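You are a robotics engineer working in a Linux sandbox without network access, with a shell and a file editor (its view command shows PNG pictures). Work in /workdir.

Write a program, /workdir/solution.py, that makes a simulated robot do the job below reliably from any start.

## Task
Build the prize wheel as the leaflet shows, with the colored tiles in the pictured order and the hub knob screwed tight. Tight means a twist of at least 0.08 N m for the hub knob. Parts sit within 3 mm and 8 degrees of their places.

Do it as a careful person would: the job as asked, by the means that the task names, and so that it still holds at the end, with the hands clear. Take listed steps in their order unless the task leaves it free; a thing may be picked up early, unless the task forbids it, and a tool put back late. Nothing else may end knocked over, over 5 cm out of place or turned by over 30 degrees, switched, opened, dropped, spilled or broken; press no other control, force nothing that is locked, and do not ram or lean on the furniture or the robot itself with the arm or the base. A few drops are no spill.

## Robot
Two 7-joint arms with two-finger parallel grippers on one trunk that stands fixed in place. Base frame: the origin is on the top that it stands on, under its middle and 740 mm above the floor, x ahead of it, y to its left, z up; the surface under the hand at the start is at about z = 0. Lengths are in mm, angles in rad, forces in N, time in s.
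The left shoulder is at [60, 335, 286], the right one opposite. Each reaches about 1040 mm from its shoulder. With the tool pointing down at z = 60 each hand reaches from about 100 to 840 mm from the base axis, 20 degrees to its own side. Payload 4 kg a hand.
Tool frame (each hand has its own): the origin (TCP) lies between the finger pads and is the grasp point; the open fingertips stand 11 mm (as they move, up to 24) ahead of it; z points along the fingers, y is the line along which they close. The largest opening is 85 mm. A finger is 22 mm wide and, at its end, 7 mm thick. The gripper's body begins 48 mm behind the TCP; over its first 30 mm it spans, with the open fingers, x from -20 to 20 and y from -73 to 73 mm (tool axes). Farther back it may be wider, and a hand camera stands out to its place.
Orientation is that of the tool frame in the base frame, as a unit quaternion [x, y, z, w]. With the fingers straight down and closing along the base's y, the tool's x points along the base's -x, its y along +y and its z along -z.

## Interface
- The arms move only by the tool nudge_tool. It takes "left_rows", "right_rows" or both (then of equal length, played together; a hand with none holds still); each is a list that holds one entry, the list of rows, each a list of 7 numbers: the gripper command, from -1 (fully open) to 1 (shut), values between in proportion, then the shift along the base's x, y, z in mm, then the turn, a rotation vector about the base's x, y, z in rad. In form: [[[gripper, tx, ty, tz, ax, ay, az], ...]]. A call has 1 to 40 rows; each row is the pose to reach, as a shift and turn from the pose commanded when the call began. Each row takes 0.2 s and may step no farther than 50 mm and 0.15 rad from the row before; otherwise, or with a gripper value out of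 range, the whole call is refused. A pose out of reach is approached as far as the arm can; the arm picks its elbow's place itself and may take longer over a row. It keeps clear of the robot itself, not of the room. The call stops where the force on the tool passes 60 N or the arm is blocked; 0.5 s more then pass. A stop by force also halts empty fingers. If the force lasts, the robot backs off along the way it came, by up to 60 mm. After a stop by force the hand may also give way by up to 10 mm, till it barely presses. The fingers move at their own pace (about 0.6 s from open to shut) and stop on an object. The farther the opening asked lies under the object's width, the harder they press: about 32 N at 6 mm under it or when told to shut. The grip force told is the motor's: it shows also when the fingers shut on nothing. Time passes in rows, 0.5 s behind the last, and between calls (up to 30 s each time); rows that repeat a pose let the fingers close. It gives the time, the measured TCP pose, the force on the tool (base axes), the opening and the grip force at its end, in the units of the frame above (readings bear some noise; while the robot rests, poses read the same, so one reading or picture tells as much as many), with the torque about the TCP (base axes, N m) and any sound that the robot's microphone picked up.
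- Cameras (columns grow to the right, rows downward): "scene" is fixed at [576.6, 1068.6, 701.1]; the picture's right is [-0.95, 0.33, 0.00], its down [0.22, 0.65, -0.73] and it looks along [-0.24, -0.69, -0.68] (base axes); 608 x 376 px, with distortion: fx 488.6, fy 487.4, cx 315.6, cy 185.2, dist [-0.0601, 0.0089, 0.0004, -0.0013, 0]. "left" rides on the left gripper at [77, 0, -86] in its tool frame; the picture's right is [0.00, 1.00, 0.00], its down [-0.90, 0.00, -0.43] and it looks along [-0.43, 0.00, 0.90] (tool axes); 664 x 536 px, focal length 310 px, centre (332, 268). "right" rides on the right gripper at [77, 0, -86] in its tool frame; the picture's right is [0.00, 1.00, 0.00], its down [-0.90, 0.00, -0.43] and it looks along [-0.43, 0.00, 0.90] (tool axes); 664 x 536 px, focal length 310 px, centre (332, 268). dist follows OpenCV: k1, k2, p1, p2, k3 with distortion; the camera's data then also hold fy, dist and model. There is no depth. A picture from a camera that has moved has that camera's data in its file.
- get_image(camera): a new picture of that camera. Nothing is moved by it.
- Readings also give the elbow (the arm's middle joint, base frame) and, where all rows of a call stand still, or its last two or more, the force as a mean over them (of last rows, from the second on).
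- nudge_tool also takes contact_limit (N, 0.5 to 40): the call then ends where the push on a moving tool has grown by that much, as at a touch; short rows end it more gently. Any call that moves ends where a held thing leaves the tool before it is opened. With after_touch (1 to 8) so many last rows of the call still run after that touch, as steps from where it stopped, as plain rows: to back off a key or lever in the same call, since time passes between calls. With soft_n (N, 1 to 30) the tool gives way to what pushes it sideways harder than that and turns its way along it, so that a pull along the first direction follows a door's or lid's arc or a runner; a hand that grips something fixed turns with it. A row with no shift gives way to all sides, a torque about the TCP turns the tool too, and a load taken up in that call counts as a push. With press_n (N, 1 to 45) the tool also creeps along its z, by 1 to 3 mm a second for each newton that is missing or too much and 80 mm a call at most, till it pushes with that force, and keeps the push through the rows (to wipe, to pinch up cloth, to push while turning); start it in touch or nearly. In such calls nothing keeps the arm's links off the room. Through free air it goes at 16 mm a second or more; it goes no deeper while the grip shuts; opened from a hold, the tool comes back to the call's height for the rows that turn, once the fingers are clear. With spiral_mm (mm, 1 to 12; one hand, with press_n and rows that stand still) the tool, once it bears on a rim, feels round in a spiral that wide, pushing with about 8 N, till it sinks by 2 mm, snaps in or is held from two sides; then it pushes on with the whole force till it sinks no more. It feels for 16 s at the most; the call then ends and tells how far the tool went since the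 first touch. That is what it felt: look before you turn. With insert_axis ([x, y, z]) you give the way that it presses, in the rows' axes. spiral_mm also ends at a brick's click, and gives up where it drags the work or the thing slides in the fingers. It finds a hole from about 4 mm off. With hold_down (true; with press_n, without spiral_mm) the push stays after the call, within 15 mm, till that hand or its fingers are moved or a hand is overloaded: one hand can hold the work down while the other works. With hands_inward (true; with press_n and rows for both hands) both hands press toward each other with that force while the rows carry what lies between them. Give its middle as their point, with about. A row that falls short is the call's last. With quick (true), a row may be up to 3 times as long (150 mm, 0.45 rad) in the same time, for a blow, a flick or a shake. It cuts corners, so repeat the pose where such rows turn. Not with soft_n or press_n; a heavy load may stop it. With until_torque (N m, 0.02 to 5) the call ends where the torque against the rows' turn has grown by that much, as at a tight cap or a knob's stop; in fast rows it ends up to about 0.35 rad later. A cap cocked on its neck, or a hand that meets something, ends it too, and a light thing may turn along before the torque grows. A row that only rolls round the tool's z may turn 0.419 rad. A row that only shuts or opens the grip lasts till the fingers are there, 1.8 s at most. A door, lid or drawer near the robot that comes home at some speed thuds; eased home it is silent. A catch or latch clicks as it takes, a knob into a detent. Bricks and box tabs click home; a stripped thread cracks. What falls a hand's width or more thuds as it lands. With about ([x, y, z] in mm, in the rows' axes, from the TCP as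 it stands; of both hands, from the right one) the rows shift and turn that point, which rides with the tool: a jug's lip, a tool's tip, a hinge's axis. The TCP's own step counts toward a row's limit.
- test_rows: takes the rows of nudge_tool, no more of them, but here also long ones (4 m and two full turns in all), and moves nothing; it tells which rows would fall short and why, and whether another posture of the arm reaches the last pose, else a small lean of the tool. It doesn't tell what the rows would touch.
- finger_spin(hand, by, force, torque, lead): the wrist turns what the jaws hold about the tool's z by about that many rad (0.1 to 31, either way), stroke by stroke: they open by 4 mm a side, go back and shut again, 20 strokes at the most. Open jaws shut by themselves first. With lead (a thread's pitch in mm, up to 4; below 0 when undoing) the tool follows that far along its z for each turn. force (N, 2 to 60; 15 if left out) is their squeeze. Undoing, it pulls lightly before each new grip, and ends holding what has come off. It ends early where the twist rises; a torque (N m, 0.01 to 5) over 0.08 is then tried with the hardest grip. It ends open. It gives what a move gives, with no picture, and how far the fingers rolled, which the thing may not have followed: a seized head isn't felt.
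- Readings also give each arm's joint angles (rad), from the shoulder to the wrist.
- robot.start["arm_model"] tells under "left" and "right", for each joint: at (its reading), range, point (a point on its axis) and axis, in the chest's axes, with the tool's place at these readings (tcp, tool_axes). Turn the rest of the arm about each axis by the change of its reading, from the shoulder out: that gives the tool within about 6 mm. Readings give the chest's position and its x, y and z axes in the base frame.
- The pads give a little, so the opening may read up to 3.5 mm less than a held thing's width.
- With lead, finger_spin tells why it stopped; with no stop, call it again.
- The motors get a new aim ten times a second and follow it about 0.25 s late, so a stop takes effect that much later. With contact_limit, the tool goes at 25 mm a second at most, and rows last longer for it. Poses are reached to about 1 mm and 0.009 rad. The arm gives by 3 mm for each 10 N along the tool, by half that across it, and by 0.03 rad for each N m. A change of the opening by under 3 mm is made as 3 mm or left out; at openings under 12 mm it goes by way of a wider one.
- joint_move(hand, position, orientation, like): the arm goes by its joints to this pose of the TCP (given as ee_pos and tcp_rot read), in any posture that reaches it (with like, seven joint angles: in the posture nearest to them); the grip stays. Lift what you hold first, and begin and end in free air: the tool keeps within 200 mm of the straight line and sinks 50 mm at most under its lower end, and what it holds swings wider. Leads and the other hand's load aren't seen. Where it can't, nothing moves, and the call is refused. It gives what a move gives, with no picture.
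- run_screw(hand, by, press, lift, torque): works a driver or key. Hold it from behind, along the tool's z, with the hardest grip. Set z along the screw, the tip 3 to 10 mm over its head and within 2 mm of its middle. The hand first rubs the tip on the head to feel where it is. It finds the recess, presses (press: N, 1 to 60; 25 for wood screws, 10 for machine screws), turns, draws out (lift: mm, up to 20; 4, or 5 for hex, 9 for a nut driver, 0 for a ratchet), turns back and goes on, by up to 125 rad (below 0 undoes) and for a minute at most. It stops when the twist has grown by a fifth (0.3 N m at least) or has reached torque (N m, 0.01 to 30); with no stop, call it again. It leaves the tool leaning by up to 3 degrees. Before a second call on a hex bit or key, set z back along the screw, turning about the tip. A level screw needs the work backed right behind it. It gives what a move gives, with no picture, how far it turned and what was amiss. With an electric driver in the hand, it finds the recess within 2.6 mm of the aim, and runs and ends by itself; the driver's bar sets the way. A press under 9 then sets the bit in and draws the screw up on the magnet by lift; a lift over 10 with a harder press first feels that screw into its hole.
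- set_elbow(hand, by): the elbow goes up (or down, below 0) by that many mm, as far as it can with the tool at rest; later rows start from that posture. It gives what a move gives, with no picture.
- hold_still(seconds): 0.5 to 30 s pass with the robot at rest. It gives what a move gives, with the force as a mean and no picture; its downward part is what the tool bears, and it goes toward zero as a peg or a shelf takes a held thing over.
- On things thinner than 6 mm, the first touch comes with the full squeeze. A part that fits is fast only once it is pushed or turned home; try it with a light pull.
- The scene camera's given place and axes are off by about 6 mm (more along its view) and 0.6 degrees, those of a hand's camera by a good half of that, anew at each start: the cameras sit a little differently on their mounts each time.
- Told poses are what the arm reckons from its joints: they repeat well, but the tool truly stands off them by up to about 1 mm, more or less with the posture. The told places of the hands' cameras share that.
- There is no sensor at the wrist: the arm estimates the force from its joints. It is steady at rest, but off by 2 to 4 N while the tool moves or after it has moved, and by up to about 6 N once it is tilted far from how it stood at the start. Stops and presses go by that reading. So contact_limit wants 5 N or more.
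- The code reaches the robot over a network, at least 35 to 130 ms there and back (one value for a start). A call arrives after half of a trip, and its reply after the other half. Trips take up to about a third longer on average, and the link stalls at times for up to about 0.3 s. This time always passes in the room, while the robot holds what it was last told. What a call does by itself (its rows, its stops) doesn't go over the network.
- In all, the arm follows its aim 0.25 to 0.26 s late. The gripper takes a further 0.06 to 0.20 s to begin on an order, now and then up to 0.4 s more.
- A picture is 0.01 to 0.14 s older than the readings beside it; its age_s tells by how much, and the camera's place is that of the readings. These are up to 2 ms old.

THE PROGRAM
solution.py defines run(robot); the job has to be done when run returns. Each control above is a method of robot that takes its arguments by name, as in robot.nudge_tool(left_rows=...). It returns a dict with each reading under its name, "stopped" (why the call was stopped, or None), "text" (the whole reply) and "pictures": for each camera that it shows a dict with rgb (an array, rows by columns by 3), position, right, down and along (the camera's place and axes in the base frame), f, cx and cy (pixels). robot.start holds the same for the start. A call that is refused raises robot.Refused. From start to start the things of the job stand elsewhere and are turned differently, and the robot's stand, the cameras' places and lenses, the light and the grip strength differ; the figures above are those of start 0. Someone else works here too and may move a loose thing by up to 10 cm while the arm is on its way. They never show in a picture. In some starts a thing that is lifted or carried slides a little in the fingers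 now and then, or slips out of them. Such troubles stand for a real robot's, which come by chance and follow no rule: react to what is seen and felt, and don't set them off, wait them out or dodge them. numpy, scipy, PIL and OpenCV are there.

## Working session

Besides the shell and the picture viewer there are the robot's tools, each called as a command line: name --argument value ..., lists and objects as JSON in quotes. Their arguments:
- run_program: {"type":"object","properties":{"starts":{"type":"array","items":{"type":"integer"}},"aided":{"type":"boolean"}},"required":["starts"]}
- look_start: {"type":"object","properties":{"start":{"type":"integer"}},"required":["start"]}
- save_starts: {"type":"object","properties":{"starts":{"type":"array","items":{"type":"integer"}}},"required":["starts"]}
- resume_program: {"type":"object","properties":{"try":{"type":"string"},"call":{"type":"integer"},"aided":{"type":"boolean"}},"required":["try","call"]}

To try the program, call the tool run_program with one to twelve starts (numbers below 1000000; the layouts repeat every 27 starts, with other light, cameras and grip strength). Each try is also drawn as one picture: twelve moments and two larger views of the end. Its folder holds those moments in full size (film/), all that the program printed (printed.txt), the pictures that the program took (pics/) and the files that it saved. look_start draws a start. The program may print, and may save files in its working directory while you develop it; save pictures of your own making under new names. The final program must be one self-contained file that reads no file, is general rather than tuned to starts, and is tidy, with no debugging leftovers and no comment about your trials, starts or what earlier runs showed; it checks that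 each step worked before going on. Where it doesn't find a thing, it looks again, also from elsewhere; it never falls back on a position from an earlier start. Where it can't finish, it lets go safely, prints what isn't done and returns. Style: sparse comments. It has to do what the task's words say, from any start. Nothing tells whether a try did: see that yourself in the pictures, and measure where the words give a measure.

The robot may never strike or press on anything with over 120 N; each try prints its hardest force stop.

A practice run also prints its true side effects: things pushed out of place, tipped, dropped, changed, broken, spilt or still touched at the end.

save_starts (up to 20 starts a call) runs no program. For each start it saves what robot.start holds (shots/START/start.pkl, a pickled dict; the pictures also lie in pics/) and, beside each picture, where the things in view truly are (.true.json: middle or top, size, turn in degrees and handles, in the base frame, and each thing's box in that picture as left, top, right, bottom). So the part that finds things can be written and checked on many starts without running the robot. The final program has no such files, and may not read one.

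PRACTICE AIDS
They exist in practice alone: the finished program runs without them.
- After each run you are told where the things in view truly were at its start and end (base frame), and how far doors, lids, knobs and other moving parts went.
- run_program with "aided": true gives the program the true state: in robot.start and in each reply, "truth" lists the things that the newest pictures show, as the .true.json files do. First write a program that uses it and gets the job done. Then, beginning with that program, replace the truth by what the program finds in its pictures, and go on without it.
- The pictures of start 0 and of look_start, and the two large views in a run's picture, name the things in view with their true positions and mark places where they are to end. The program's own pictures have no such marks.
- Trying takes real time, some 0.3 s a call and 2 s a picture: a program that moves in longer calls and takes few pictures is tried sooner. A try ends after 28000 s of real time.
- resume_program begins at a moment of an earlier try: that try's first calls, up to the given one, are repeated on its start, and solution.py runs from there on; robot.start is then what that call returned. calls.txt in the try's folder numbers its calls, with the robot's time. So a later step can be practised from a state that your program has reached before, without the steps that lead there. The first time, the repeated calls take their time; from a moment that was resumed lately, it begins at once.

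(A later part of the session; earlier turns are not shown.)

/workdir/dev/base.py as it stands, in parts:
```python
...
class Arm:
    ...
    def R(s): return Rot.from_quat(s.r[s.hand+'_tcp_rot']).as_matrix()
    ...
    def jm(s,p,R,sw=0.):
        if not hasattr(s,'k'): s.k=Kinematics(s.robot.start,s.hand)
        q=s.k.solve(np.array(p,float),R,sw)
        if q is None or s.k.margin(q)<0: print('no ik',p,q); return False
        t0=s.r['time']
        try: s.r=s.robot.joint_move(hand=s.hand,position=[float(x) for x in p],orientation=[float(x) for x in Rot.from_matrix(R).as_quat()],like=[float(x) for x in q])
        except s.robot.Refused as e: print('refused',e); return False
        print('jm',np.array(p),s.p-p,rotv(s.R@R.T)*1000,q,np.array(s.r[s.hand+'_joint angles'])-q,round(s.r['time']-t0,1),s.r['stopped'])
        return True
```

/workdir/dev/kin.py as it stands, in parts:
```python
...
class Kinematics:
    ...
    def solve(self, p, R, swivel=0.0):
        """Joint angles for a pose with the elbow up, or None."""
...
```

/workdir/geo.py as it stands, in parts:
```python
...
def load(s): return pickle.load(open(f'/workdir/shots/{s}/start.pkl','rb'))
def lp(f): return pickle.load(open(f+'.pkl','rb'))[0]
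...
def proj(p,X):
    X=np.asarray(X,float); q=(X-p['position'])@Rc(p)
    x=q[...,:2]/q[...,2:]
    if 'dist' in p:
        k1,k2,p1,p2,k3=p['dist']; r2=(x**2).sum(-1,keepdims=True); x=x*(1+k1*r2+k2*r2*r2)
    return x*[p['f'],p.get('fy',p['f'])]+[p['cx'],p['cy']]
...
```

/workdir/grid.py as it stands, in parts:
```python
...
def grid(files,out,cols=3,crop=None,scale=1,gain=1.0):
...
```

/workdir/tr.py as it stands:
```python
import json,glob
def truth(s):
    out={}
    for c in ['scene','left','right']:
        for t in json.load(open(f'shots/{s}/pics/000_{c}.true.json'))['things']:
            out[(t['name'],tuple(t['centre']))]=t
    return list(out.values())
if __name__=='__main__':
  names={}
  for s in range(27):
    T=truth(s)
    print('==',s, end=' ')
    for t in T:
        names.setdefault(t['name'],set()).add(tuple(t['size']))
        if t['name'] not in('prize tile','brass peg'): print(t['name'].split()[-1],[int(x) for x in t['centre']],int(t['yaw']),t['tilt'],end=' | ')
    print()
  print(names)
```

```bash
cd /workdir; cat > dev/a_head.py <<'E'
"""Builds the prize wheel: bearing, wheel, tiles, pegs, washer, knob, post, pointer."""
import cv2
import numpy as np
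from scipy.spatial.transform import Rotation as Rot

PI = np.pi
EX, EY, EZ = np.eye(3)


# ---------------------------------------------------------------- geometry

def rotm(v):
    return cv2.Rodrigues(np.asarray(v, float))[0]


def rotv(R):
    return Rot.from_matrix(R).as_rotvec()


def wrap(a, period=2 * PI):
    return (a + period / 2) % period - period / 2


def unit(v):
    return v / np.linalg.norm(v, axis=-1, keepdims=True)


def norm(v):
    return float(np.linalg.norm(v))


def heading(v):
    return float(np.arctan2(v[1], v[0]))


def polar(r, a, z=0.0):
    return np.array([r * np.cos(a), r * np.sin(a), z])


def swing(a, b):
    """The least rotation that takes the direction a to b."""
    axis = np.cross(a, b)
    if norm(axis) < 1e-9:
        return np.eye(3) if a @ b > 0 else rotm(PI * unit(np.cross(a, [0.6, 0.8, 0.1])))
    return rotm(unit(axis) * np.arctan2(norm(axis), a @ b))


class Pose:
    def __init__(self, p=(0, 0, 0), R=None):
        self.p = np.array(p, float)
        self.R = np.eye(3) if R is None else np.array(R, float)

    def __call__(self, X):
        return np.asarray(X, float) @ self.R.T + self.p

    def __mul__(self, other):
        return Pose(self(other.p), self.R @ other.R)

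    def inv(self):
        return Pose(-self.R.T @ self.p, self.R.T)

    def shifted(self, d):
        return Pose(self.p + d, self.R)

    def turned(self, R, about=None):
        about = self.p if about is None else about
        return Pose(about + R @ (self.p - about), R @ self.R)

    @property
    def yaw(self):
        return heading(self.R[:, 0])

    @property
    def axis(self):
        return self.R[:, 2]


def flat(x, y, z, yaw=0.0):
    return Pose((x, y, z), rotm(EZ * yaw))

E
cat > dev/b_shape.py <<'E'

# ---------------------------------------------------------------- shapes

class Shape:
    """A part as convex solids, and the edges by which it is found in a picture."""

    def __init__(self, step=1.5):
        self.step = step
        self.solids, self.barrels = [], []
        self.points, self.tangents, self.weights = np.zeros((0, 3)), np.zeros((0, 3)), np.zeros(0)

    def add(self, points, tangents, weight):
        if weight:
            self.points = np.r_[self.points, points]
            self.tangents = np.r_[self.tangents, np.broadcast_to(tangents, points.shape)]
            self.weights = np.r_[self.weights, np.full(len(points), weight)]
        return self

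    def line(self, a, b, weight=1.0):
        a, b = np.array(a, float), np.array(b, float)
        n = max(1, round(norm(b - a) / self.step))
        return self.add(a + (b - a) * ((np.arange(n) + 0.5) / n)[:, None], unit(b - a), weight)

    def loop(self, corners, z, weight=1.0):
        for a, b in zip(corners, np.roll(corners, -1, 0)):
            self.line([*a, z], [*b, z], weight)
        return self

    def ring(self, r, z, at=(0, 0), weight=1.0):
        a = np.linspace(0, 2 * PI, max(16, round(2 * PI * r / self.step)), endpoint=False)
        c, s = np.cos(a), np.sin(a)
        return self.add(np.c_[at[0] + r * c, at[1] + r * s, 0 * a + z], np.c_[-s, c, 0 * a], weight)

    def solid(self, corners, z0, z1):
        corners = np.array(corners, float)
        side = unit(np.roll(corners, -1, 0) - corners)
        normals = np.c_[side[:, 1], -side[:, 0], np.zeros(len(side))]
        offsets = (normals[:, :2] * corners).sum(1)
        hull = np.r_[np.c_[corners, 0 * offsets + z0], np.c_[corners, 0 * offsets + z1]]
        self.solids.append((np.r_[normals, [EZ, -EZ]], np.r_[offsets, z1, -z0], hull))
        return self

    def prism(self, corners, z0, z1, top=1.0, bottom=1.0, sides=1.0):
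        for c in corners:
            self.line([*c, z0], [*c, z1], sides)
        return self.solid(corners, z0, z1).loop(corners, z1, top).loop(corners, z0, bottom)

    def cylinder(self, r, z0, z1, at=(0, 0), top=1.0, bottom=1.0, sides=1.0):
        if sides:
            self.barrels.append((np.array([*at, 0.0]), r, z0, z1, sides))
        return self.solid(polygon(r, 24) + at, z0, z1).ring(r, z1, at, top).ring(r, z0, at, bottom)

    def hides(self, points, eye):
        """Which of the points a solid hides from the eye (both in the shape's frame)."""
        hidden = np.zeros(len(points), bool)
        rays = eye - points
        for normals, offsets, _ in self.solids:
            room = offsets - 0.08 - points @ normals.T
            rate = rays @ normals.T
            t = room / np.where(np.abs(rate) < 1e-9, 1e-9, rate)
            hidden |= np.where(rate < 0, t, 0).max(1) < np.where(rate >= 0, t, 1).min(1)
        return hidden

    def edges(self, eye):
        P, T, W = [self.points], [self.tangents], [self.weights]
        for at, r, z0, z1, weight in self.barrels:
            d = (eye - at)[:2]
            if norm(d) > 2 * r:
                n = max(2, round((z1 - z0) / self.step))
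                z = z0 + (z1 - z0) * (np.arange(n) + 0.5) / n
                for sign in (-1, 1):
                    P.append(at + polar(r, heading(d) + sign * np.arccos(r / norm(d))) + z[:, None] * EZ)
                    T.append(np.tile(EZ, (n, 1)))
                    W.append(np.full(n, weight))
        P, T, W = np.concatenate(P), np.concatenate(T), np.concatenate(W)
        seen = ~self.hides(P, eye)
        return P[seen], T[seen], W[seen]

    def corners(self):
        return np.concatenate([hull for _, _, hull in self.solids])


def polygon(r, n):
    a = np.arange(n) * 2 * PI / n
    return r * np.c_[np.cos(a), np.sin(a)]


def box(x0, x1, y0, y1):
    return np.array([(x0, y0), (x1, y0), (x1, y1), (x0, y1)], float)

E
cat > meas.py <<'E'
# generic multi-view parameter fitting for measuring part dimensions
import numpy as np,cv2,pickle
exec(open('/workdir/dev/a_head.py').read()); exec(open('/workdir/dev/b_shape.py').read())
np.set_printoptions(precision=2, suppress=True, linewidth=170)
class V:
    def __init__(s,f):
        p=pickle.load(open(f+'.pkl','rb'))[0]; s.name=f; s.rgb=p['rgb']
        s.told=Pose(p['position'],Rot.from_matrix(np.array([p['right'],p['down'],p['along']]).T).as_matrix())
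        s.cam=s.told; s.c=np.array([331.5,267.5]); s.f=310.
        s.lab=cv2.GaussianBlur(cv2.cvtColor(s.rgb.astype(np.float32)/255,cv2.COLOR_RGB2Lab),(0,0),0.7)
    def project(s,X,cam=None):
        cam=cam or s.cam
        q=(X-cam.p)@cam.R; return q[...,:2]/q[...,2:]*s.f+s.c
    def ray(s,uv):
        uv=np.array(uv,float); return unit(np.r_[(uv-s.c)/s.f,1]@s.cam.R.T)
    def onz(s,uv,z):
        d=s.ray(uv); return s.cam.p+d*(z-s.cam.p[2])/d[2]
def fingermask(uv):
    u,v=uv.T
    return (u>4)&(u<660)&(v>4)&(v<480)&~((v>312)&((u<240)|(u>440)))
def search(v,uv,n,rng):
    t=np.arange(-rng-1,rng+1.01,0.5)
    tt=np.c_[-n[:,1],n[:,0]]; acc=0
    for o in(-1,0,1):
        q=(uv+o*tt)[:,None]+t[None,:,None]*n[:,None]
        acc=acc+cv2.remap(v.lab,q[...,0].astype(np.float32),q[...,1].astype(np.float32),cv2.INTER_CUBIC)/3
    g=np.linalg.norm(acc[:,2:]-acc[:,:-2],axis=2); t=t[1:-1]
    pk=(g[:,1:-1]>=g[:,:-2])&(g[:,1:-1]>g[:,2:])
    sc=np.where(pk,np.minimum(g[:,1:-1],12)*np.exp(-0.5*(t[1:-1]/(0.7*rng))**2),0)
    k=sc.argmax(1)+1; i=np.arange(len(k)); a,b,c=g[i,k-1],g[i,k],g[i,k+1]
    off=t[k]+0.25*(a-c)/np.minimum(a-2*b+c,-1e-6)
    return off,np.where(sc.max(1)>0,np.clip((b-1)/5,0,1),0)
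def mount(P): return Pose([P['mx'],P['my'],P['mz']],rotm(np.array([P['ax'],P['ay'],P['az']])/1000))
def fitall(views,build,P,free,rngs=(8,6,4,3,2,1.5,1.5),draw=None,mask=fingermask):
    # build(P)->list of (shape,pose); sample counts must stay fixed, so edges are matched by rebuilding with frozen counts
    P=dict(P)
    for rng in rngs:
        parts=build(P); obs=[]
        for v in views:
            v.cam=v.told*mount(P)
            for j,(sh,po) in enumerate(parts):
                eye=po.inv()(v.cam.p); X,T,W=sh.edges(eye); Xw=po(X)
                ok=((Xw-v.cam.p)@v.cam.axis>20)
                for jj,(s2,p2) in enumerate(parts):
                    if jj!=j: ok&=~s2.hides(p2.inv()(Xw),p2.inv()(v.cam.p))
                uv=v.project(Xw); ok&=mask(uv)
                if ok.sum()==0: continue
                X,T,W,Xw,uv=X[ok],T[ok],W[ok],Xw[ok],uv[ok]
                d=v.project(Xw+0.05*T@po.R.T)-uv; d=unit(d+1e-12); n=np.c_[-d[:,1],d[:,0]]
                off,w=search(v,uv,n,rng); obs.append((v,j,X,T,uv,n,off,w*W))
        r=np.concatenate([o[6] for o in obs]); w=np.concatenate([o[7] for o in obs])
        J=[]
        from scipy.spatial import cKDTree
        for k in free:
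            Q=dict(P); h=0.004 if not k.startswith('yaw') else 0.002; Q[k]+=h; p2=build(Q); col=[]
            for v,j,X,T,uv,n,off,_ in obs:
                cam=v.told*mount(Q); sh,po=p2[j]
                hid=sh.hides; sh.hides=lambda p,e: np.zeros(len(p),bool)
                X2,T2,_=sh.edges(po.inv()(cam.p)); sh.hides=hid
                i=cKDTree(np.c_[X2,T2]).query(np.c_[X,T])[1]; dX=X2[i]-X; dX-=T*(dX*T).sum(1)[:,None]; dX[np.linalg.norm(dX,axis=1)>5*h]=0
                col.append(((v.project(po(X+dX),cam)-uv)*n).sum(1)/h)
            J.append(np.concatenate(col))
        J=np.array(J).T; x=np.zeros(len(free))
        for it in range(6):
            e=r-J@x; ww=w/(1+(e/(0.25*rng))**2)
            x=np.linalg.solve(J.T@(J*ww[:,None])+np.eye(len(free))*0.3,J.T@(ww*r))
        for k,d in zip(free,x): P[k]+=d
    print(' '.join(f'{k}={P[k]:.2f}' for k in free),'| mad',np.round(np.median(np.abs(e[w>0.3])),3),len(e))
    if draw:
        ims=[]
        for v in views:
            uv=[o[4] for o in obs if o[0] is v]
            if not uv: continue
            uv=np.concatenate(uv); lo=np.maximum(uv.min(0)-12,0).astype(int); hi=(uv.max(0)+12).astype(int); s=draw/max(hi-lo)
            im=cv2.resize(v.rgb[lo[1]:hi[1],lo[0]:hi[0],::-1],None,fx=s,fy=s,interpolation=cv2.INTER_CUBIC)
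            for q in (uv-lo+0.5)*s-0.5: cv2.circle(im,(int(q[0]*16),int(q[1]*16)),12,(255,0,255),-1,cv2.LINE_AA,4)
            ims.append(im)
        from grid import grid
        grid(ims[:6],'/workdir/v/a.png',3)
    return P
E
cat > m1.py <<'E'
from meas import *
d='runs/006_start2/'
vs=[V(d+f'w{i}') for i in range(8)]
def wheel(P):
    s=Shape(2.5)
    s.cylinder(P['R'],0,P['zr'],bottom=0.,sides=0,top=1); s.solids[-1]=Shape().solid(polygon(P['R'],24),0,P['zd']).solids[0]
    s.ring(P['ri'],P['zr']); s.step=1.2
    s.cylinder(P['rh'],P['zd'],P['zh'],bottom=0.5); s.ring(P['rb'],P['zh'])
    for k in range(6):
        at=polar(P['rs'],k*PI/3)[:2]
        s.cylinder(P['ro'],P['zr'],P['zs'],at,bottom=0.3); s.ring(P['rk'],P['zs'],at)
    return [(s,flat(P['x'],P['y'],P['z'],np.radians(P['yaw'])))]
P=dict(mx=-4,my=-4,mz=0,ax=0,ay=0,az=0,x=565,y=470,z=0,yaw=-133,R=100,zr=13,zd=10,ri=84,rh=16,zh=32,rb=4.5,rs=93,ro=7,zs=20,rk=3.8)
M='mx my mz ax ay az'.split()
P=fitall(vs,wheel,P,M+['x','y','yaw'],rngs=(10,8,6,4))
P=fitall(vs,wheel,P,M+'x y yaw zr ri rh zh rb rs ro zs rk zd'.split(),rngs=(5,4,3,2,2,1.5,1.5,1.5),draw=520)
pickle.dump(P,open('P6.pkl','wb'))
E
time python3 m1.py
```

```text
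mx=-3.18 my=2.03 mz=0.05 ax=0.24 ay=-2.33 az=3.25 x=564.92 y=470.16 yaw=-132.98 | mad 0.824 7768
mx=-2.80 my=0.62 mz=3.14 ax=0.23 ay=-4.17 az=4.89 x=564.96 y=470.08 yaw=-133.13 zr=9.35 ri=84.71 rh=16.96 zh=31.28 rb=4.25 rs=92.50 ro=6.75 zs=16.27 rk=3.17 zd=4.27 | mad 0.213 7676
real	0m3.573s
user	0m4.450s
sys	0m0.127s
```

View /workdir/v/a.png

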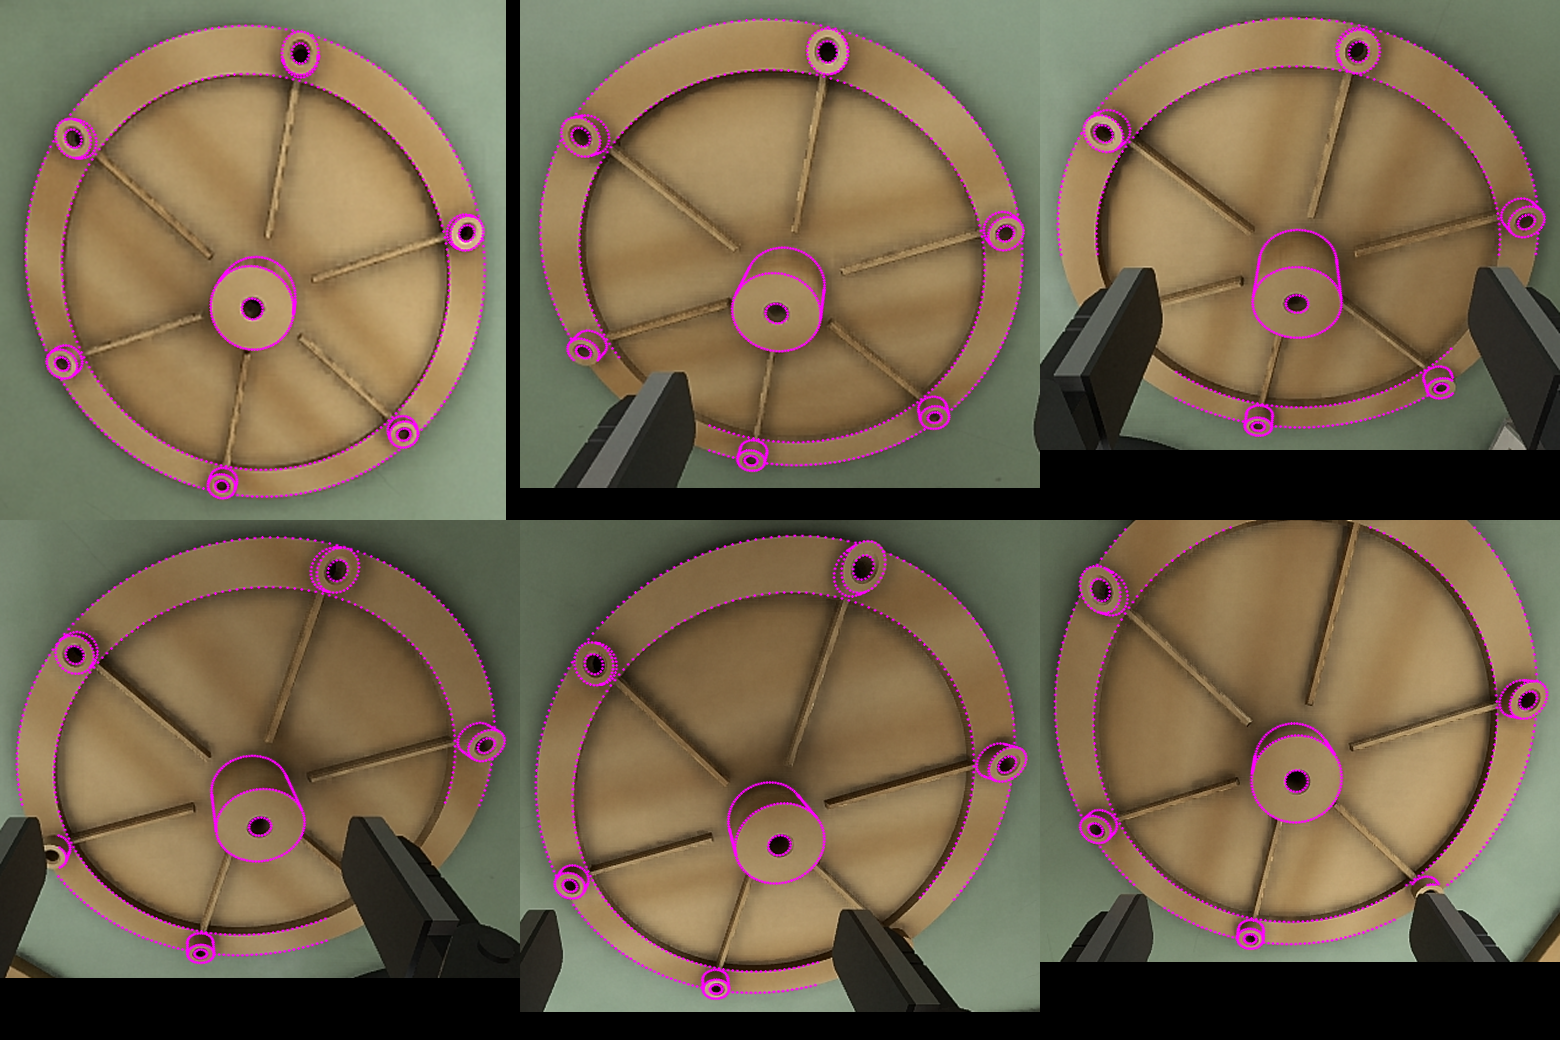

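```bash
cd /workdir; cat > m2.py <<'E'
from meas import *
import sys
d='runs/006_start2/'
P0=pickle.load(open('P6.pkl','rb')); M={k:P0[k] for k in 'mx my mz ax ay az'.split()}
def VV(s): return [V(d+n) for n in s.split()]
def run(views,build,P,first,rest,draw=None,r1=(10,8,6,4)):
    P=dict(M,**P); vs=VV(views)
    P=fitall(vs,build,P,first.split(),rngs=r1)
    return fitall(vs,build,P,(first+' '+rest).split(),rngs=(5,4,3,3,2,2,1.5,1.5),draw=draw)
keep=[]
def show(n):
    im=cv2.imread('v/a.png'); keep.append(im[:n])
def foot(P):
    s=Shape(2); s.cylinder(P['R'],0,P['zt'],bottom=0.3,sides=0)
    s.prism(box(P['x0'],P['x1'],-P['w'],P['w']),0,P['za'],bottom=0.3); s.step=1
    s.loop(box(P['hx']-P['hw'],P['hx']+P['hw'],-P['hw'],P['hw']),P['za'])
    s.cylinder(P['ra'],P['zt'],P['z1'],top=0.5); s.cylinder(P['rt'],P['z1'],P['z2'],bottom=0)
    return [(s,flat(P['x'],P['y'],P['z'],np.radians(P['yaw'])))]
run('f0 f1 f2 p0 p1 p2 g0',foot,dict(x=370.3,y=357.8,z=-0.7,yaw=-145,R=75,zt=15,x0=70,x1=144,w=18,za=16,hx=125,hw=4.5,ra=4,z1=60,rt=3,z2=73),'x y yaw','R zt x1 w za hx hw ra z1 rt z2',400);show(400)
def peg(P):
    s=Shape(0.7); s.cylinder(P['r'],10,P['zn'],top=0,bottom=0); s.cylinder(P['rh'],P['zn'],P['zt'],top=0.6)
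    s.cylinder(P['ro'],P['zb'],P['zs'],bottom=.5); s.ring(P['rk'],P['zs'])
    return [(s,flat(P['x']+28.284*k,P['y']+28.284*k,P['z'])) for k in(0,1,2,3)]
run('r0 r1 r2 r3 r4',peg,dict(x=357,y=534,z=-.7,r=3,zn=36,rh=5,zt=46,ro=7,zb=8,zs=18,rk=3.8),'x y','r zn rh zt ro zb zs rk',400,r1=(4,3));show(400)
def knob(P):
    s=Shape(0.8); s.cylinder(P['r'],P['z0'],P['zn'],top=0); s.prism(polygon(P['R'],12),P['zn'],P['zt'],sides=0.3)
    return [(s,flat(P['x'],P['y'],P['z'],np.radians(P['yaw'])))]
run('r0 r1 r2 r3 r4 p1',knob,dict(x=326,y=563,z=-.7,yaw=-139,r=9,z0=8,zn=22,R=16,zt=34),'x y yaw','r z0 zn R zt',400,r1=(6,4));show(400)
def post(P):
    s=Shape(1); w=P['w'];t=P['t']; s.prism(box(-w,w,-w,w),P['z0'],P['z1']); s.prism(box(-t,t,-t,t),P['z1'],P['z2'])
    return [(s,flat(P['x'],P['y'],P['z'],np.radians(P['yaw'])))]
run('p0 p1 p2 f1 f2 g0',post,dict(x=231,y=441,z=-.7,yaw=-135,w=7,t=4.5,z0=16,z1=72,z2=84),'x y yaw','w t z0 z1 z2',400,r1=(4,3));show(400)
def ptr(P):
    s=Shape(1); w=P['w'];t=P['t'];h=P['h']
    s.prism(np.array([(P['xt'],-t),(P['xs'],-w),(P['xb'],-w),(P['xb'],w),(P['xs'],w),(P['xt'],t)]),P['z0'],P['z1']); s.loop(box(-h,h,-h,h),P['z1'])
    return [(s,flat(P['x'],P['y'],P['z'],np.radians(P['yaw'])))]
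run('p0 p1 p2 f1 g0',ptr,dict(x=170.4,y=381.8,z=-.7,yaw=-143,w=12,t=1,h=4.7,xt=-46,xs=-12,xb=12,z0=16,z1=28),'x y yaw','w t h xt xs xb z0 z1',400,r1=(4,3));show(400)
cv2.imwrite('v/a.png',np.vstack([np.pad(k,((0,0),(0,1250-k.shape[1]),(0,0))) for k in keep]))
E
time python3 m2.py
```

```text
x=370.21 y=357.48 yaw=-145.43 | mad 0.91 2914
x=370.11 y=357.66 yaw=-145.42 R=74.66 zt=14.30 x1=143.57 w=17.78 za=18.44 hx=125.75 hw=4.44 ra=3.91 z1=63.35 rt=2.95 z2=72.13 | mad 0.248 2920
x=357.00 y=533.99 | mad 0.981 5034
x=357.03 y=533.98 r=2.95 zn=38.16 rh=4.67 zt=45.50 ro=7.50 zb=8.27 zs=20.28 rk=4.11 | mad 0.44 5141
x=325.80 y=563.19 yaw=-137.97 | mad 1.961 1836
x=326.01 y=563.03 yaw=-139.03 r=8.90 z0=8.01 zn=22.83 R=15.14 zt=32.85 | mad 0.535 1772
x=231.52 y=440.96 yaw=-134.28 | mad 0.623 1652
x=231.58 y=440.80 yaw=-133.74 w=6.77 t=3.99 z0=16.67 z1=72.20 z2=83.30 | mad 0.338 1623
x=169.71 y=381.59 yaw=-142.71 | mad 0.391 1056
x=170.03 y=381.71 yaw=-142.85 w=11.82 t=0.29 h=4.34 xt=-47.04 xs=-11.92 xb=11.79 z0=16.49 z1=28.28 | mad 0.192 1062
real	0m4.100s
user	0m4.099s
sys	0m0.135s
```

View /workdir/v/a.png

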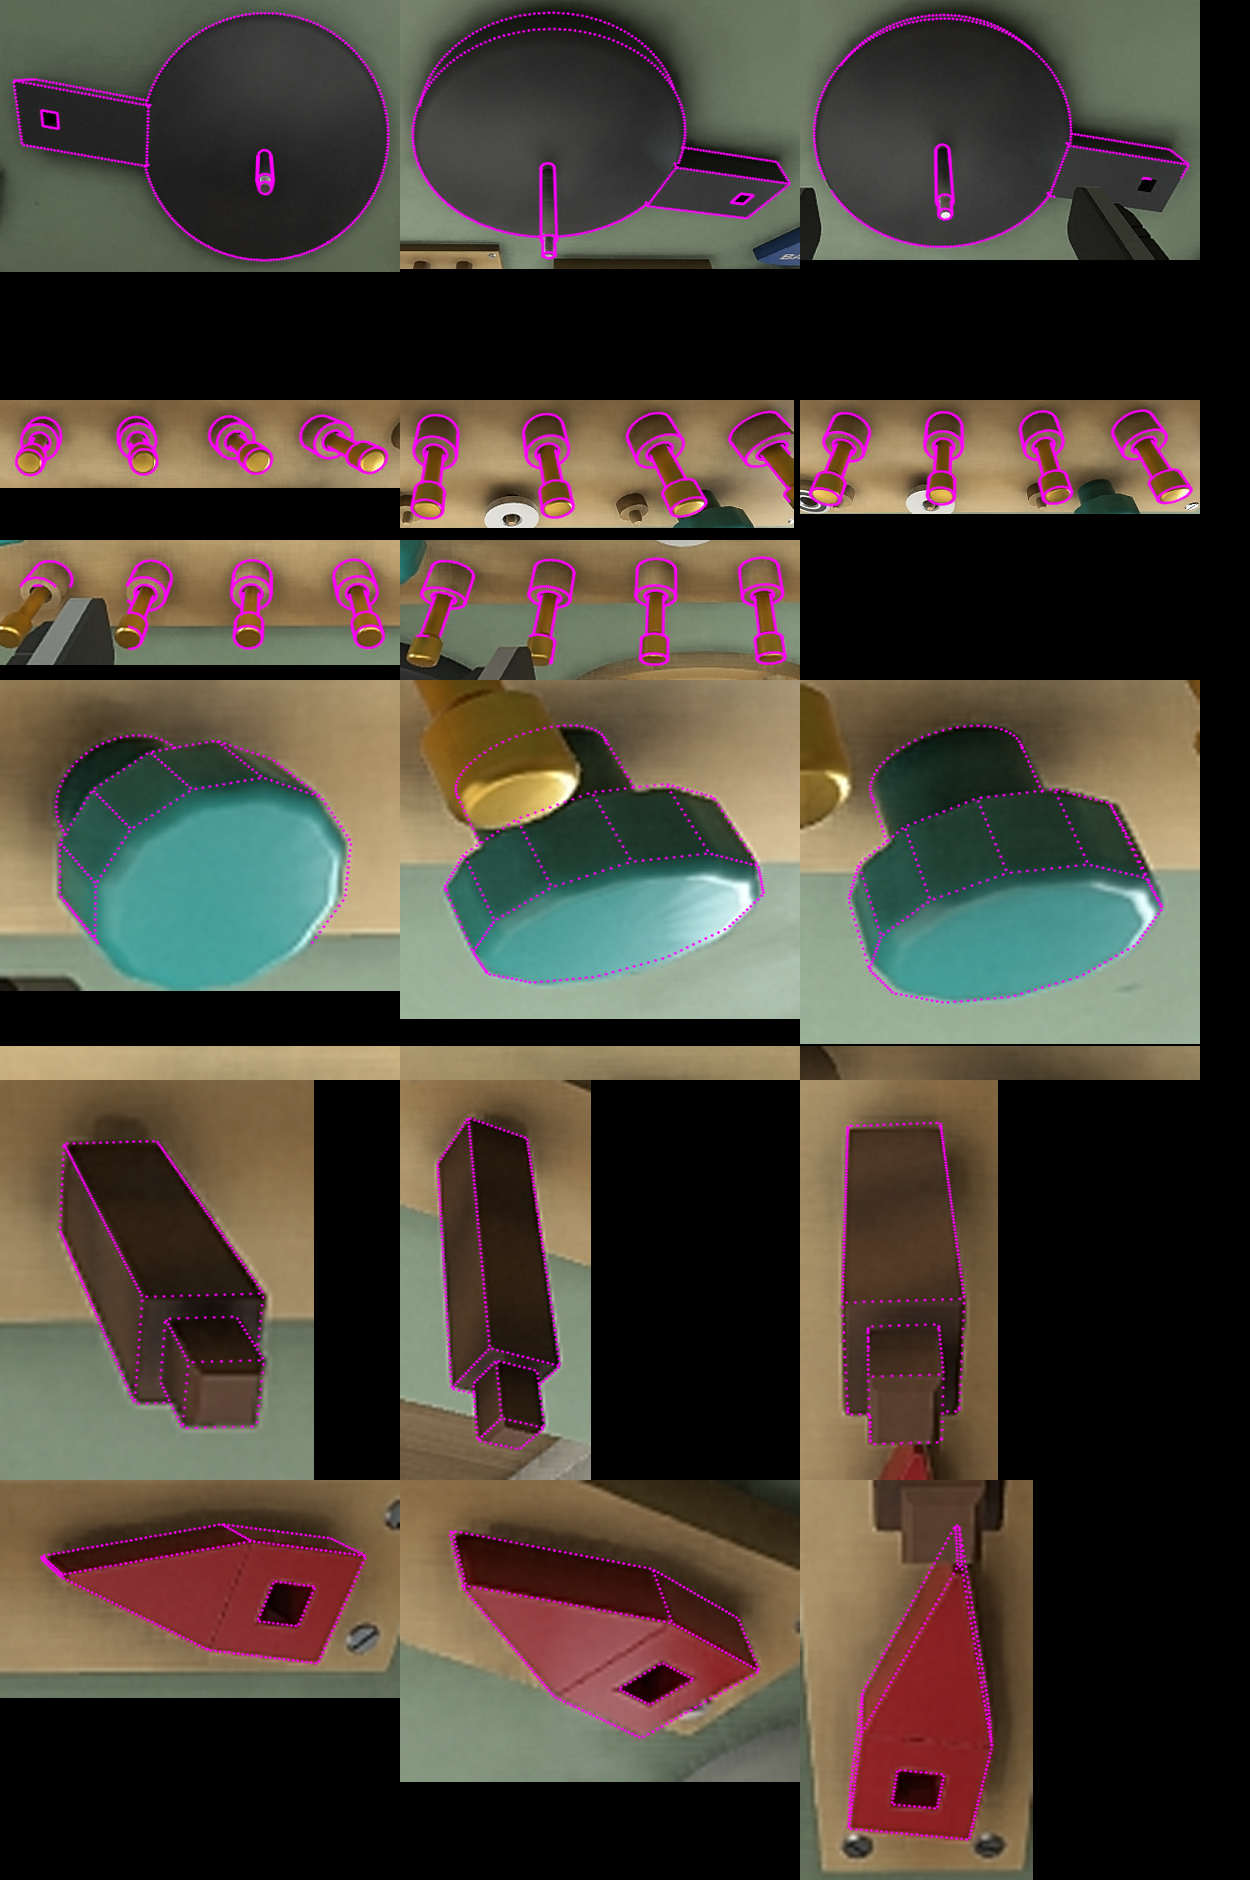

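```bash
cd /workdir; cat > m3.py <<'E'
exec(open('m2.py').read().split('def foot')[0])
def tile(P):
    s=Shape(1.5); a=np.radians(P['ah']); ya=P['R']*np.sin(a)
    t=np.linspace(-a,a,9); c=np.r_[[(P['xi'],-P['wi'])],np.c_[P['R']*np.cos(t),P['R']*np.sin(t)],[(P['xi'],P['wi'])]]-[59,0]
    s.prism(c,0,P['h'],sides=0,bottom=0.5)
    return [(s,flat(P[f'x{i}'],P[f'y{i}'],P['z'],np.radians(P[f'yaw{i}']))) for i in range(3)]
P=dict(R=84,ah=28.5,xi=34.5,wi=18,h=13,z=-.5,x0=308,y0=109,yaw0=-52,x1=139,y1=265,yaw1=-42,x2=239,y2=185,yaw2=-38)
run('g0 p0 p2 f0 f2',tile,P,'x0 y0 yaw0 x1 y1 yaw1 x2 y2 yaw2','ah xi wi h',300);show(300)
# pads, in the told camera's frame
CR=np.array([[0,1,0],[-0.9027,0,-0.4302],[-0.4302,0,0.9027]]).T
CAM=Pose([77,0,-85.7],Rot.from_matrix(CR).as_matrix())
for n,gap,zt in [('g0',85.2,11),('g1',64.5,17),('g2',42.5,21),('g3',21.1,23),('g4',8.8,24)]:
    v=V(d+n); tool=v.told*CAM.inv()
    def pads(P):
        s=Shape(1)
        for sg in(-1,1):
            y0,y1=sorted([sg*P['g']/2,sg*(P['g']/2+P['t'])])
            s.prism(box(-P['w2'],P['w'],y0+P['y'],y1+P['y']),P['zt']-P['L'],P['zt'])
        return [(s,tool)]
    P=dict(M,g=gap,t=7,w=11,w2=11,zt=zt,L=37.5,y=0)
    P=fitall([v],pads,P,'zt y'.split(),rngs=(6,4),mask=lambda uv:uv[:,1]<530)
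    P=fitall([v],pads,P,'zt y g t L w2'.split(),rngs=(4,3,2,2,1.5),mask=lambda uv:uv[:,1]<530,draw=600)
    if n in('g0','g2'): keep.append(cv2.imread('v/a.png')[:,:600])
keep=[keep[0][:,:1200],np.hstack([np.pad(k,((0,400-k.shape[0]),(0,0),(0,0))) for k in keep[1:]])]
cv2.imwrite('v/a.png',np.vstack([np.pad(k,((0,0),(0,1250-k.shape[1]),(0,0))) for k in keep]))
E
time python3 m3.py
```

```text
x0=309.58 y0=111.40 yaw0=-50.53 x1=137.06 y1=263.02 yaw1=-42.69 x2=239.19 y2=185.76 yaw2=-40.57 | mad 1.188 1279
x0=308.37 y0=110.87 yaw0=-53.41 x1=138.43 y1=265.16 yaw1=-45.47 x2=239.88 y2=187.41 yaw2=-39.61 ah=24.80 xi=35.64 wi=18.70 h=12.92 | mad 0.547 1205
zt=11.71 y=0.13 | mad 0.533 402
zt=11.86 y=0.16 g=85.64 t=6.62 L=37.51 w2=11.04 | mad 0.141 396
zt=18.87 y=0.17 | mad 0.317 402
zt=18.94 y=0.17 g=64.61 t=6.58 L=37.50 w2=11.08 | mad 0.09 396
zt=23.26 y=0.16 | mad 0.178 402
zt=23.05 y=0.18 g=42.48 t=6.62 L=37.32 w2=10.95 | mad 0.095 396
zt=24.98 y=0.19 | mad 0.536 402
zt=24.73 y=0.19 g=21.43 t=6.63 L=37.10 w2=10.92 | mad 0.096 396
zt=25.35 y=0.18 | mad 0.334 404
zt=24.42 y=0.20 g=8.73 t=6.63 L=36.59 w2=11.00 | mad 0.134 398
real	0m1.561s
user	0m1.658s
sys	0m0.053s
```

View /workdir/v/a.png

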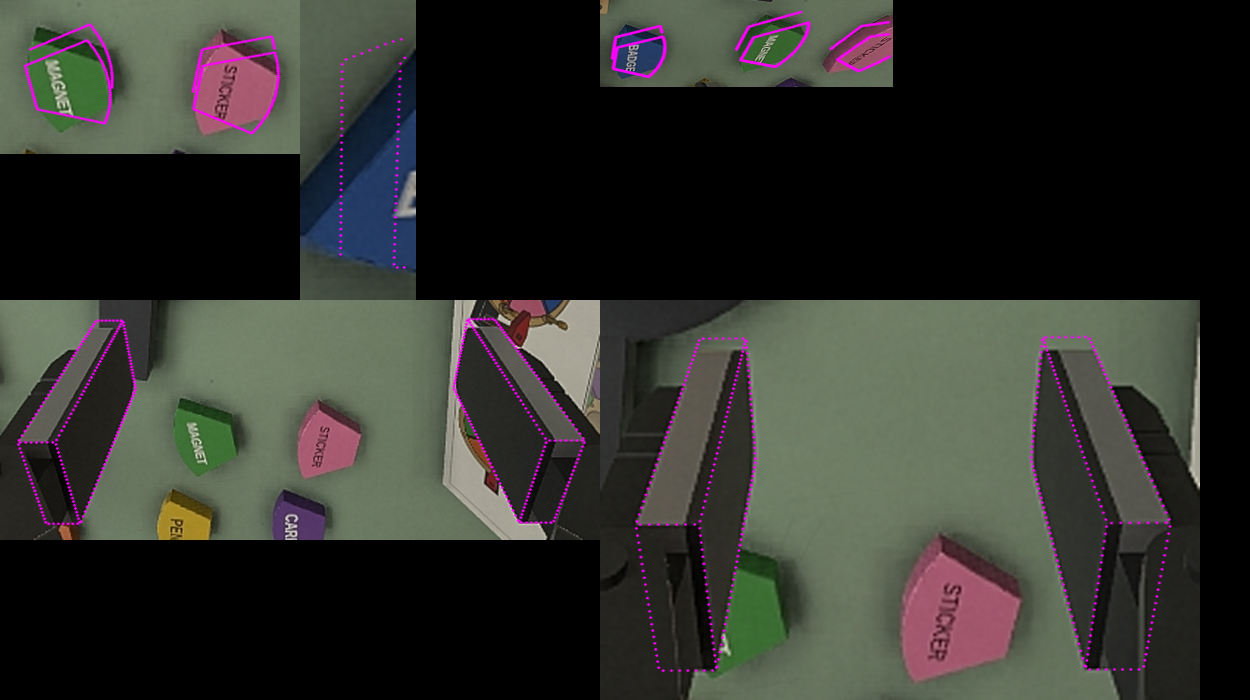

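```bash
cd /workdir; sed -i 's/yaw0=-52/yaw0=128/; s/yaw1=-42/yaw1=138/; s/yaw2=-38/yaw2=142/; s/ah xi wi h/R ah xi wi h/' m3.py; python3 m3.py | head -2
cat > col.py <<'E'
from geo import *
from tr import truth
from grid import grid
import json
ims=[]
for s in range(27):
    d=load(s); R=s in(1,9,10,19,23)
    # leaflet crops: brightest big blob region around the known place
    best=None
    c=np.array([455,180,45.]) if not R else np.array([270,-385,45.])
    row=[]
    for cam in('scene','right','left'):
        p=d['pictures'][cam]
        u=np.array([-1,-1,0.])/2**.5 if not R else np.array([-1,1,0.])/2**.5
        n=np.array([-1,1,0.])/2**.5 if not R else np.array([1,1,0.])/2**.5
        up=-n*0.6+np.array([0,0,.8])
        a,b=np.meshgrid(np.arange(-130,90,1.3),np.arange(130,-60,-1.3))
        uv=proj(p,c+a[...,None]*u+b[...,None]*up).astype(np.float32)
        im=cv2.remap(p['rgb'][:,:,::-1],uv[...,0],uv[...,1],cv2.INTER_CUBIC)
        if cam=='scene' or (cam=='right'): row.append(im)
    im=np.hstack(row); cv2.putText(im,str(s),(3,18),0,0.7,(0,0,255),2); ims.append(im)
grid(ims,'v/a.png',cols=5,gain=1.2)
E
python3 col.py
```

```text
x0=307.10 y0=109.17 yaw0=128.24 x1=139.20 y1=265.63 yaw1=138.30 x2=238.77 y2=185.33 yaw2=141.27 | mad 0.552 1311
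x0=307.29 y0=109.53 yaw0=127.80 x1=139.46 y1=265.73 yaw1=138.29 x2=239.16 y2=185.66 yaw2=141.66 R=83.77 ah=28.74 xi=35.09 wi=17.75 h=13.04 | mad 0.317 1311
```

View /workdir/v/a.png

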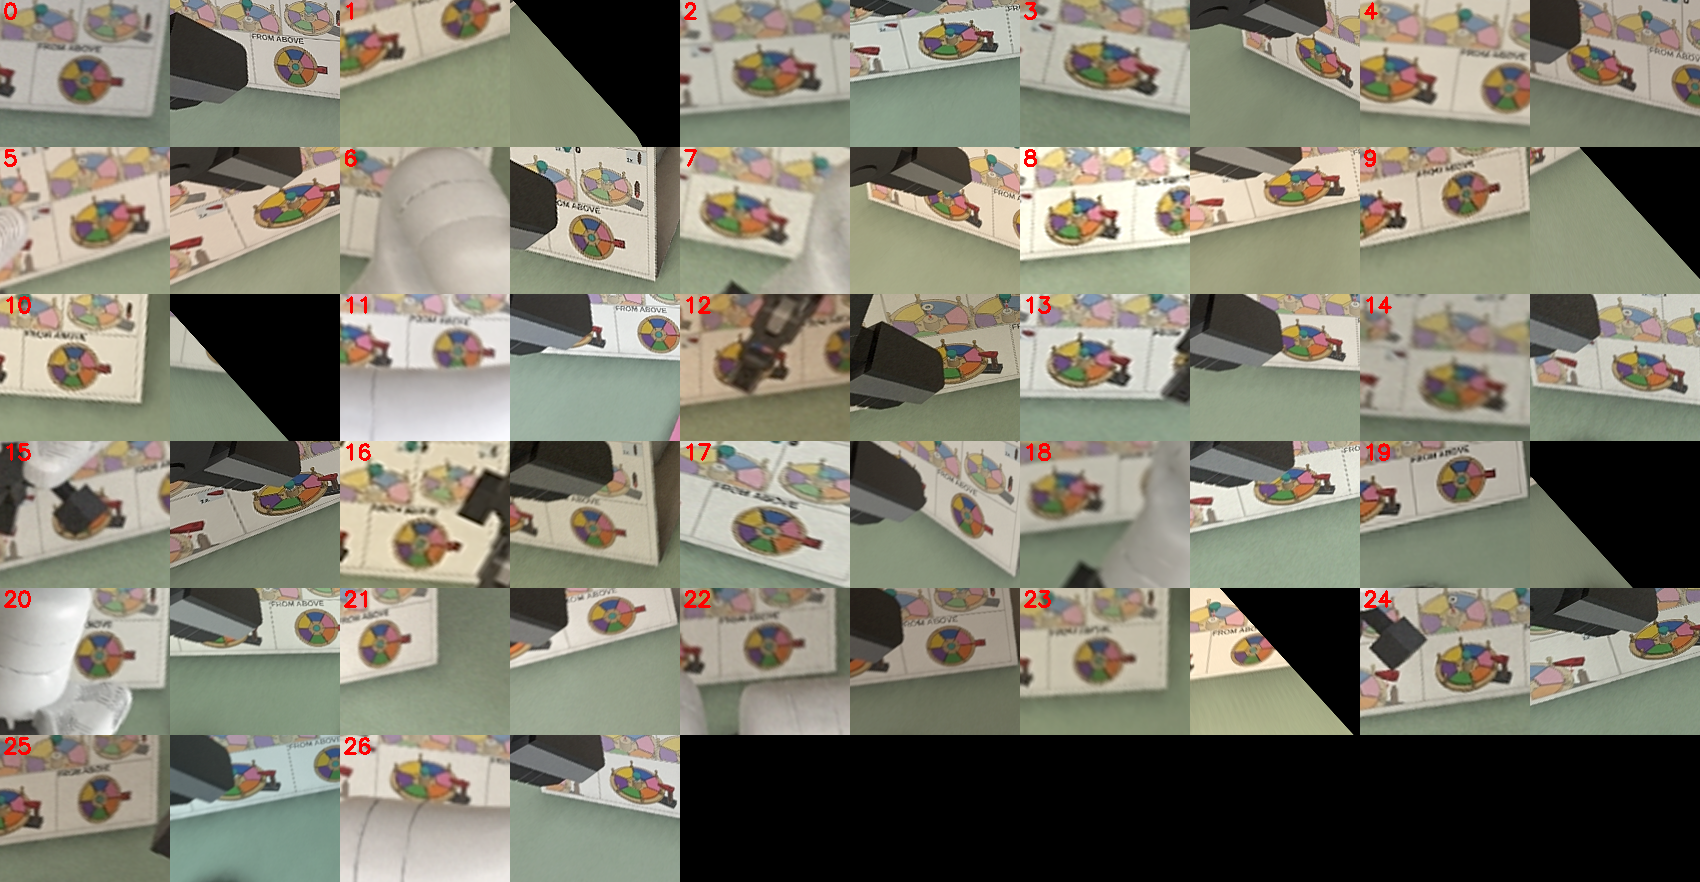

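```bash
cd /workdir; cat > col2.py <<'E'
from geo import *
import json
out={}
for s in range(27):
    d=load(s); R=s in(1,9,10,19,23)
    for cam in('left','right','scene'):
        p=d['pictures'][cam]; T=json.load(open(f'shots/{s}/pics/000_{cam}.true.json'))['things']
        im=cv2.GaussianBlur(p['rgb'].astype(np.float32),(0,0),1)+4
        L=np.log(im); ch=np.dstack([L[...,0]-L[...,1],L[...,2]-L[...,1],L[...,1]])
        m=(ch[...,0]+ch[...,1]<-0.08)&(im[...,1]>60)
        if cam!='scene': m[310:]=False
        tab=np.median(ch[m],0)
        if cam=='scene': continue
        out.setdefault('table',[]).append(tab)
        def at(X):
            uv=proj(p,X); 
            ok=(uv[:,0]>3)&(uv[:,0]<660)&(uv[:,1]>3)&(uv[:,1]<310)
            if ok.mean()<0.8: return None
            uv=uv[ok].round().astype(int); return np.median(ch[uv[:,1],uv[:,0]],0)-tab
        def ring(c,r,z): a=np.arange(16)*np.pi/8; return np.c_[c[0]+r*np.cos(a),c[1]+r*np.sin(a),0*a+z]
        for t in T:
            c=t['centre']; n=t['name']; v=None
            if n=='prize tile':
                v=at(ring(c,17,13))
                if v is not None:
                    P=dict(pink=(290,140),blue=(145,268),yellow=(115,110),purple=(200,50),green=(210,200),orange=(50,205)) if not R else dict(pink=(190,-240),blue=(345,-65),yellow=(190,-60),purple=(105,-120),green=(275,-135),orange=(295,40))
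                    n=min(P,key=lambda k:np.hypot(P[k][0]-c[0],P[k][1]-c[1]))
            elif n=='wooden wheel': v=at(ring(c,60,5))
            elif n=='prize wheel foot': v=at(ring(c,25,14))
            elif n=='nylon washer': v=at(ring(c,8,19))
            elif n=='red pointer': v=at(ring(c,5,28))
            if v is not None: out.setdefault(n,[]).append(v)
        hs=cv2.cvtColor(p['rgb'],cv2.COLOR_RGB2HSV); k=(ch[...,0]-tab[0]<-0.35)&(np.abs(ch[...,1]-tab[1])<0.3)&(ch[...,1]-tab[1]>0)&(im[...,1]>60)
        k=cv2.erode(k.astype(np.uint8),np.ones((5,5)))>0
        if k.sum()>60: out.setdefault('teal',[]).append(np.median(ch[k],0)-tab)
for k,v in out.items():
    v=np.array(v); print(f'{k:18s}',len(v),np.median(v,0),v.min(0),v.max(0))
for f,pts in [('runs/006_start2/r2',[(311,246),(311,228),(311,198),(340,120),(312,155),(520,285),(495,240),(500,260)]),('runs/006_start2/p1',[(375,240),(360,230),(378,297),(470,240),(450,225)]),('runs/005_start0/r1',[(228,112),(252,112),(245,233),(360,130),(300,200)]),('runs/005_start0/p1',[(343,190),(343,168),(347,30),(340,120)])]:
    im=cv2.GaussianBlur(lp(f)['rgb'].astype(np.float32),(0,0),1)+4; L=np.log(im); ch=np.dstack([L[...,0]-L[...,1],L[...,2]-L[...,1],L[...,1]])
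    m=(ch[...,0]+ch[...,1]<-0.08)&(im[...,1]>60); tab=np.median(ch[m],0)
    print(f,[tuple(np.round((ch[v,u]-tab).astype(float),2).tolist()) for u,v in pts])
E
python3 col2.py
```

```text
table              54 [-0.08 -0.21  4.93] [-0.25 -0.29  4.6 ] [ 0.17 -0.1   5.24]
prize wheel foot   51 [ 0.11  0.17 -0.92] [-0.12  0.16 -1.25] [ 0.13  0.23 -0.37]
pink               28 [ 0.66  0.39 -0.17] [-0.4  -0.45 -0.43] [0.73 0.43 0.16]
nylon washer       22 [0.12 0.15 0.41] [-0.16  0.04 -0.03] [0.17 0.18 0.54]
teal               34 [-0.75  0.15  0.1 ] [-1.05  0.08 -0.35] [-0.47  0.2   0.22]
wooden wheel       11 [ 0.28 -0.19  0.03] [ 0.27 -0.2  -0.11] [ 0.31 -0.15  0.1 ]
purple             10 [ 0.46  0.73 -0.62] [ 0.42  0.68 -0.74] [ 0.5   0.77 -0.49]
green              18 [-0.34 -0.37  0.07] [-0.48 -0.56 -0.19] [-0.28 -0.3   0.16]
blue               5 [-0.24  0.64 -0.39] [-0.25  0.54 -0.42] [-0.11  0.65 -0.1 ]
orange             4 [ 0.68 -0.46 -0.24] [ 0.64 -0.48 -0.27] [ 0.7  -0.34 -0.13]
red pointer        3 [ 0.88  0.18 -0.53] [ 0.86  0.18 -0.68] [ 0.96  0.18 -0.51]
runs/006_start2/r2 [(0.05, -0.52, 0.48), (0.06, -0.97, -0.45), (0.26, -1.18, -0.51), (0.08, -0.13, -0.18), (0.13, -0.28, -0.73), (-0.86, 0.25, 0.25), (-0.6, -0.03, -1.04), (-0.71, 0.06, -0.6)]
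runs/006_start2/p1 [(0.47, -0.29, -1.2), (0.38, -0.12, -0.87), (0.39, -0.03, -0.6), (0.72, 0.23, -0.33), (1.12, -0.26, -1.74)]
runs/005_start0/r1 [(0.4, -0.92, -0.44), (0.38, -0.4, -0.47), (0.39, -0.85, -0.6), (-0.61, 0.15, 0.07), (0.27, -0.14, -0.0)]
runs/005_start0/p1 [(0.41, -0.09, -0.72), (0.31, -0.12, -0.8), (1.08, 0.18, -0.82), (0.32, -0.18, -0.02)]
```

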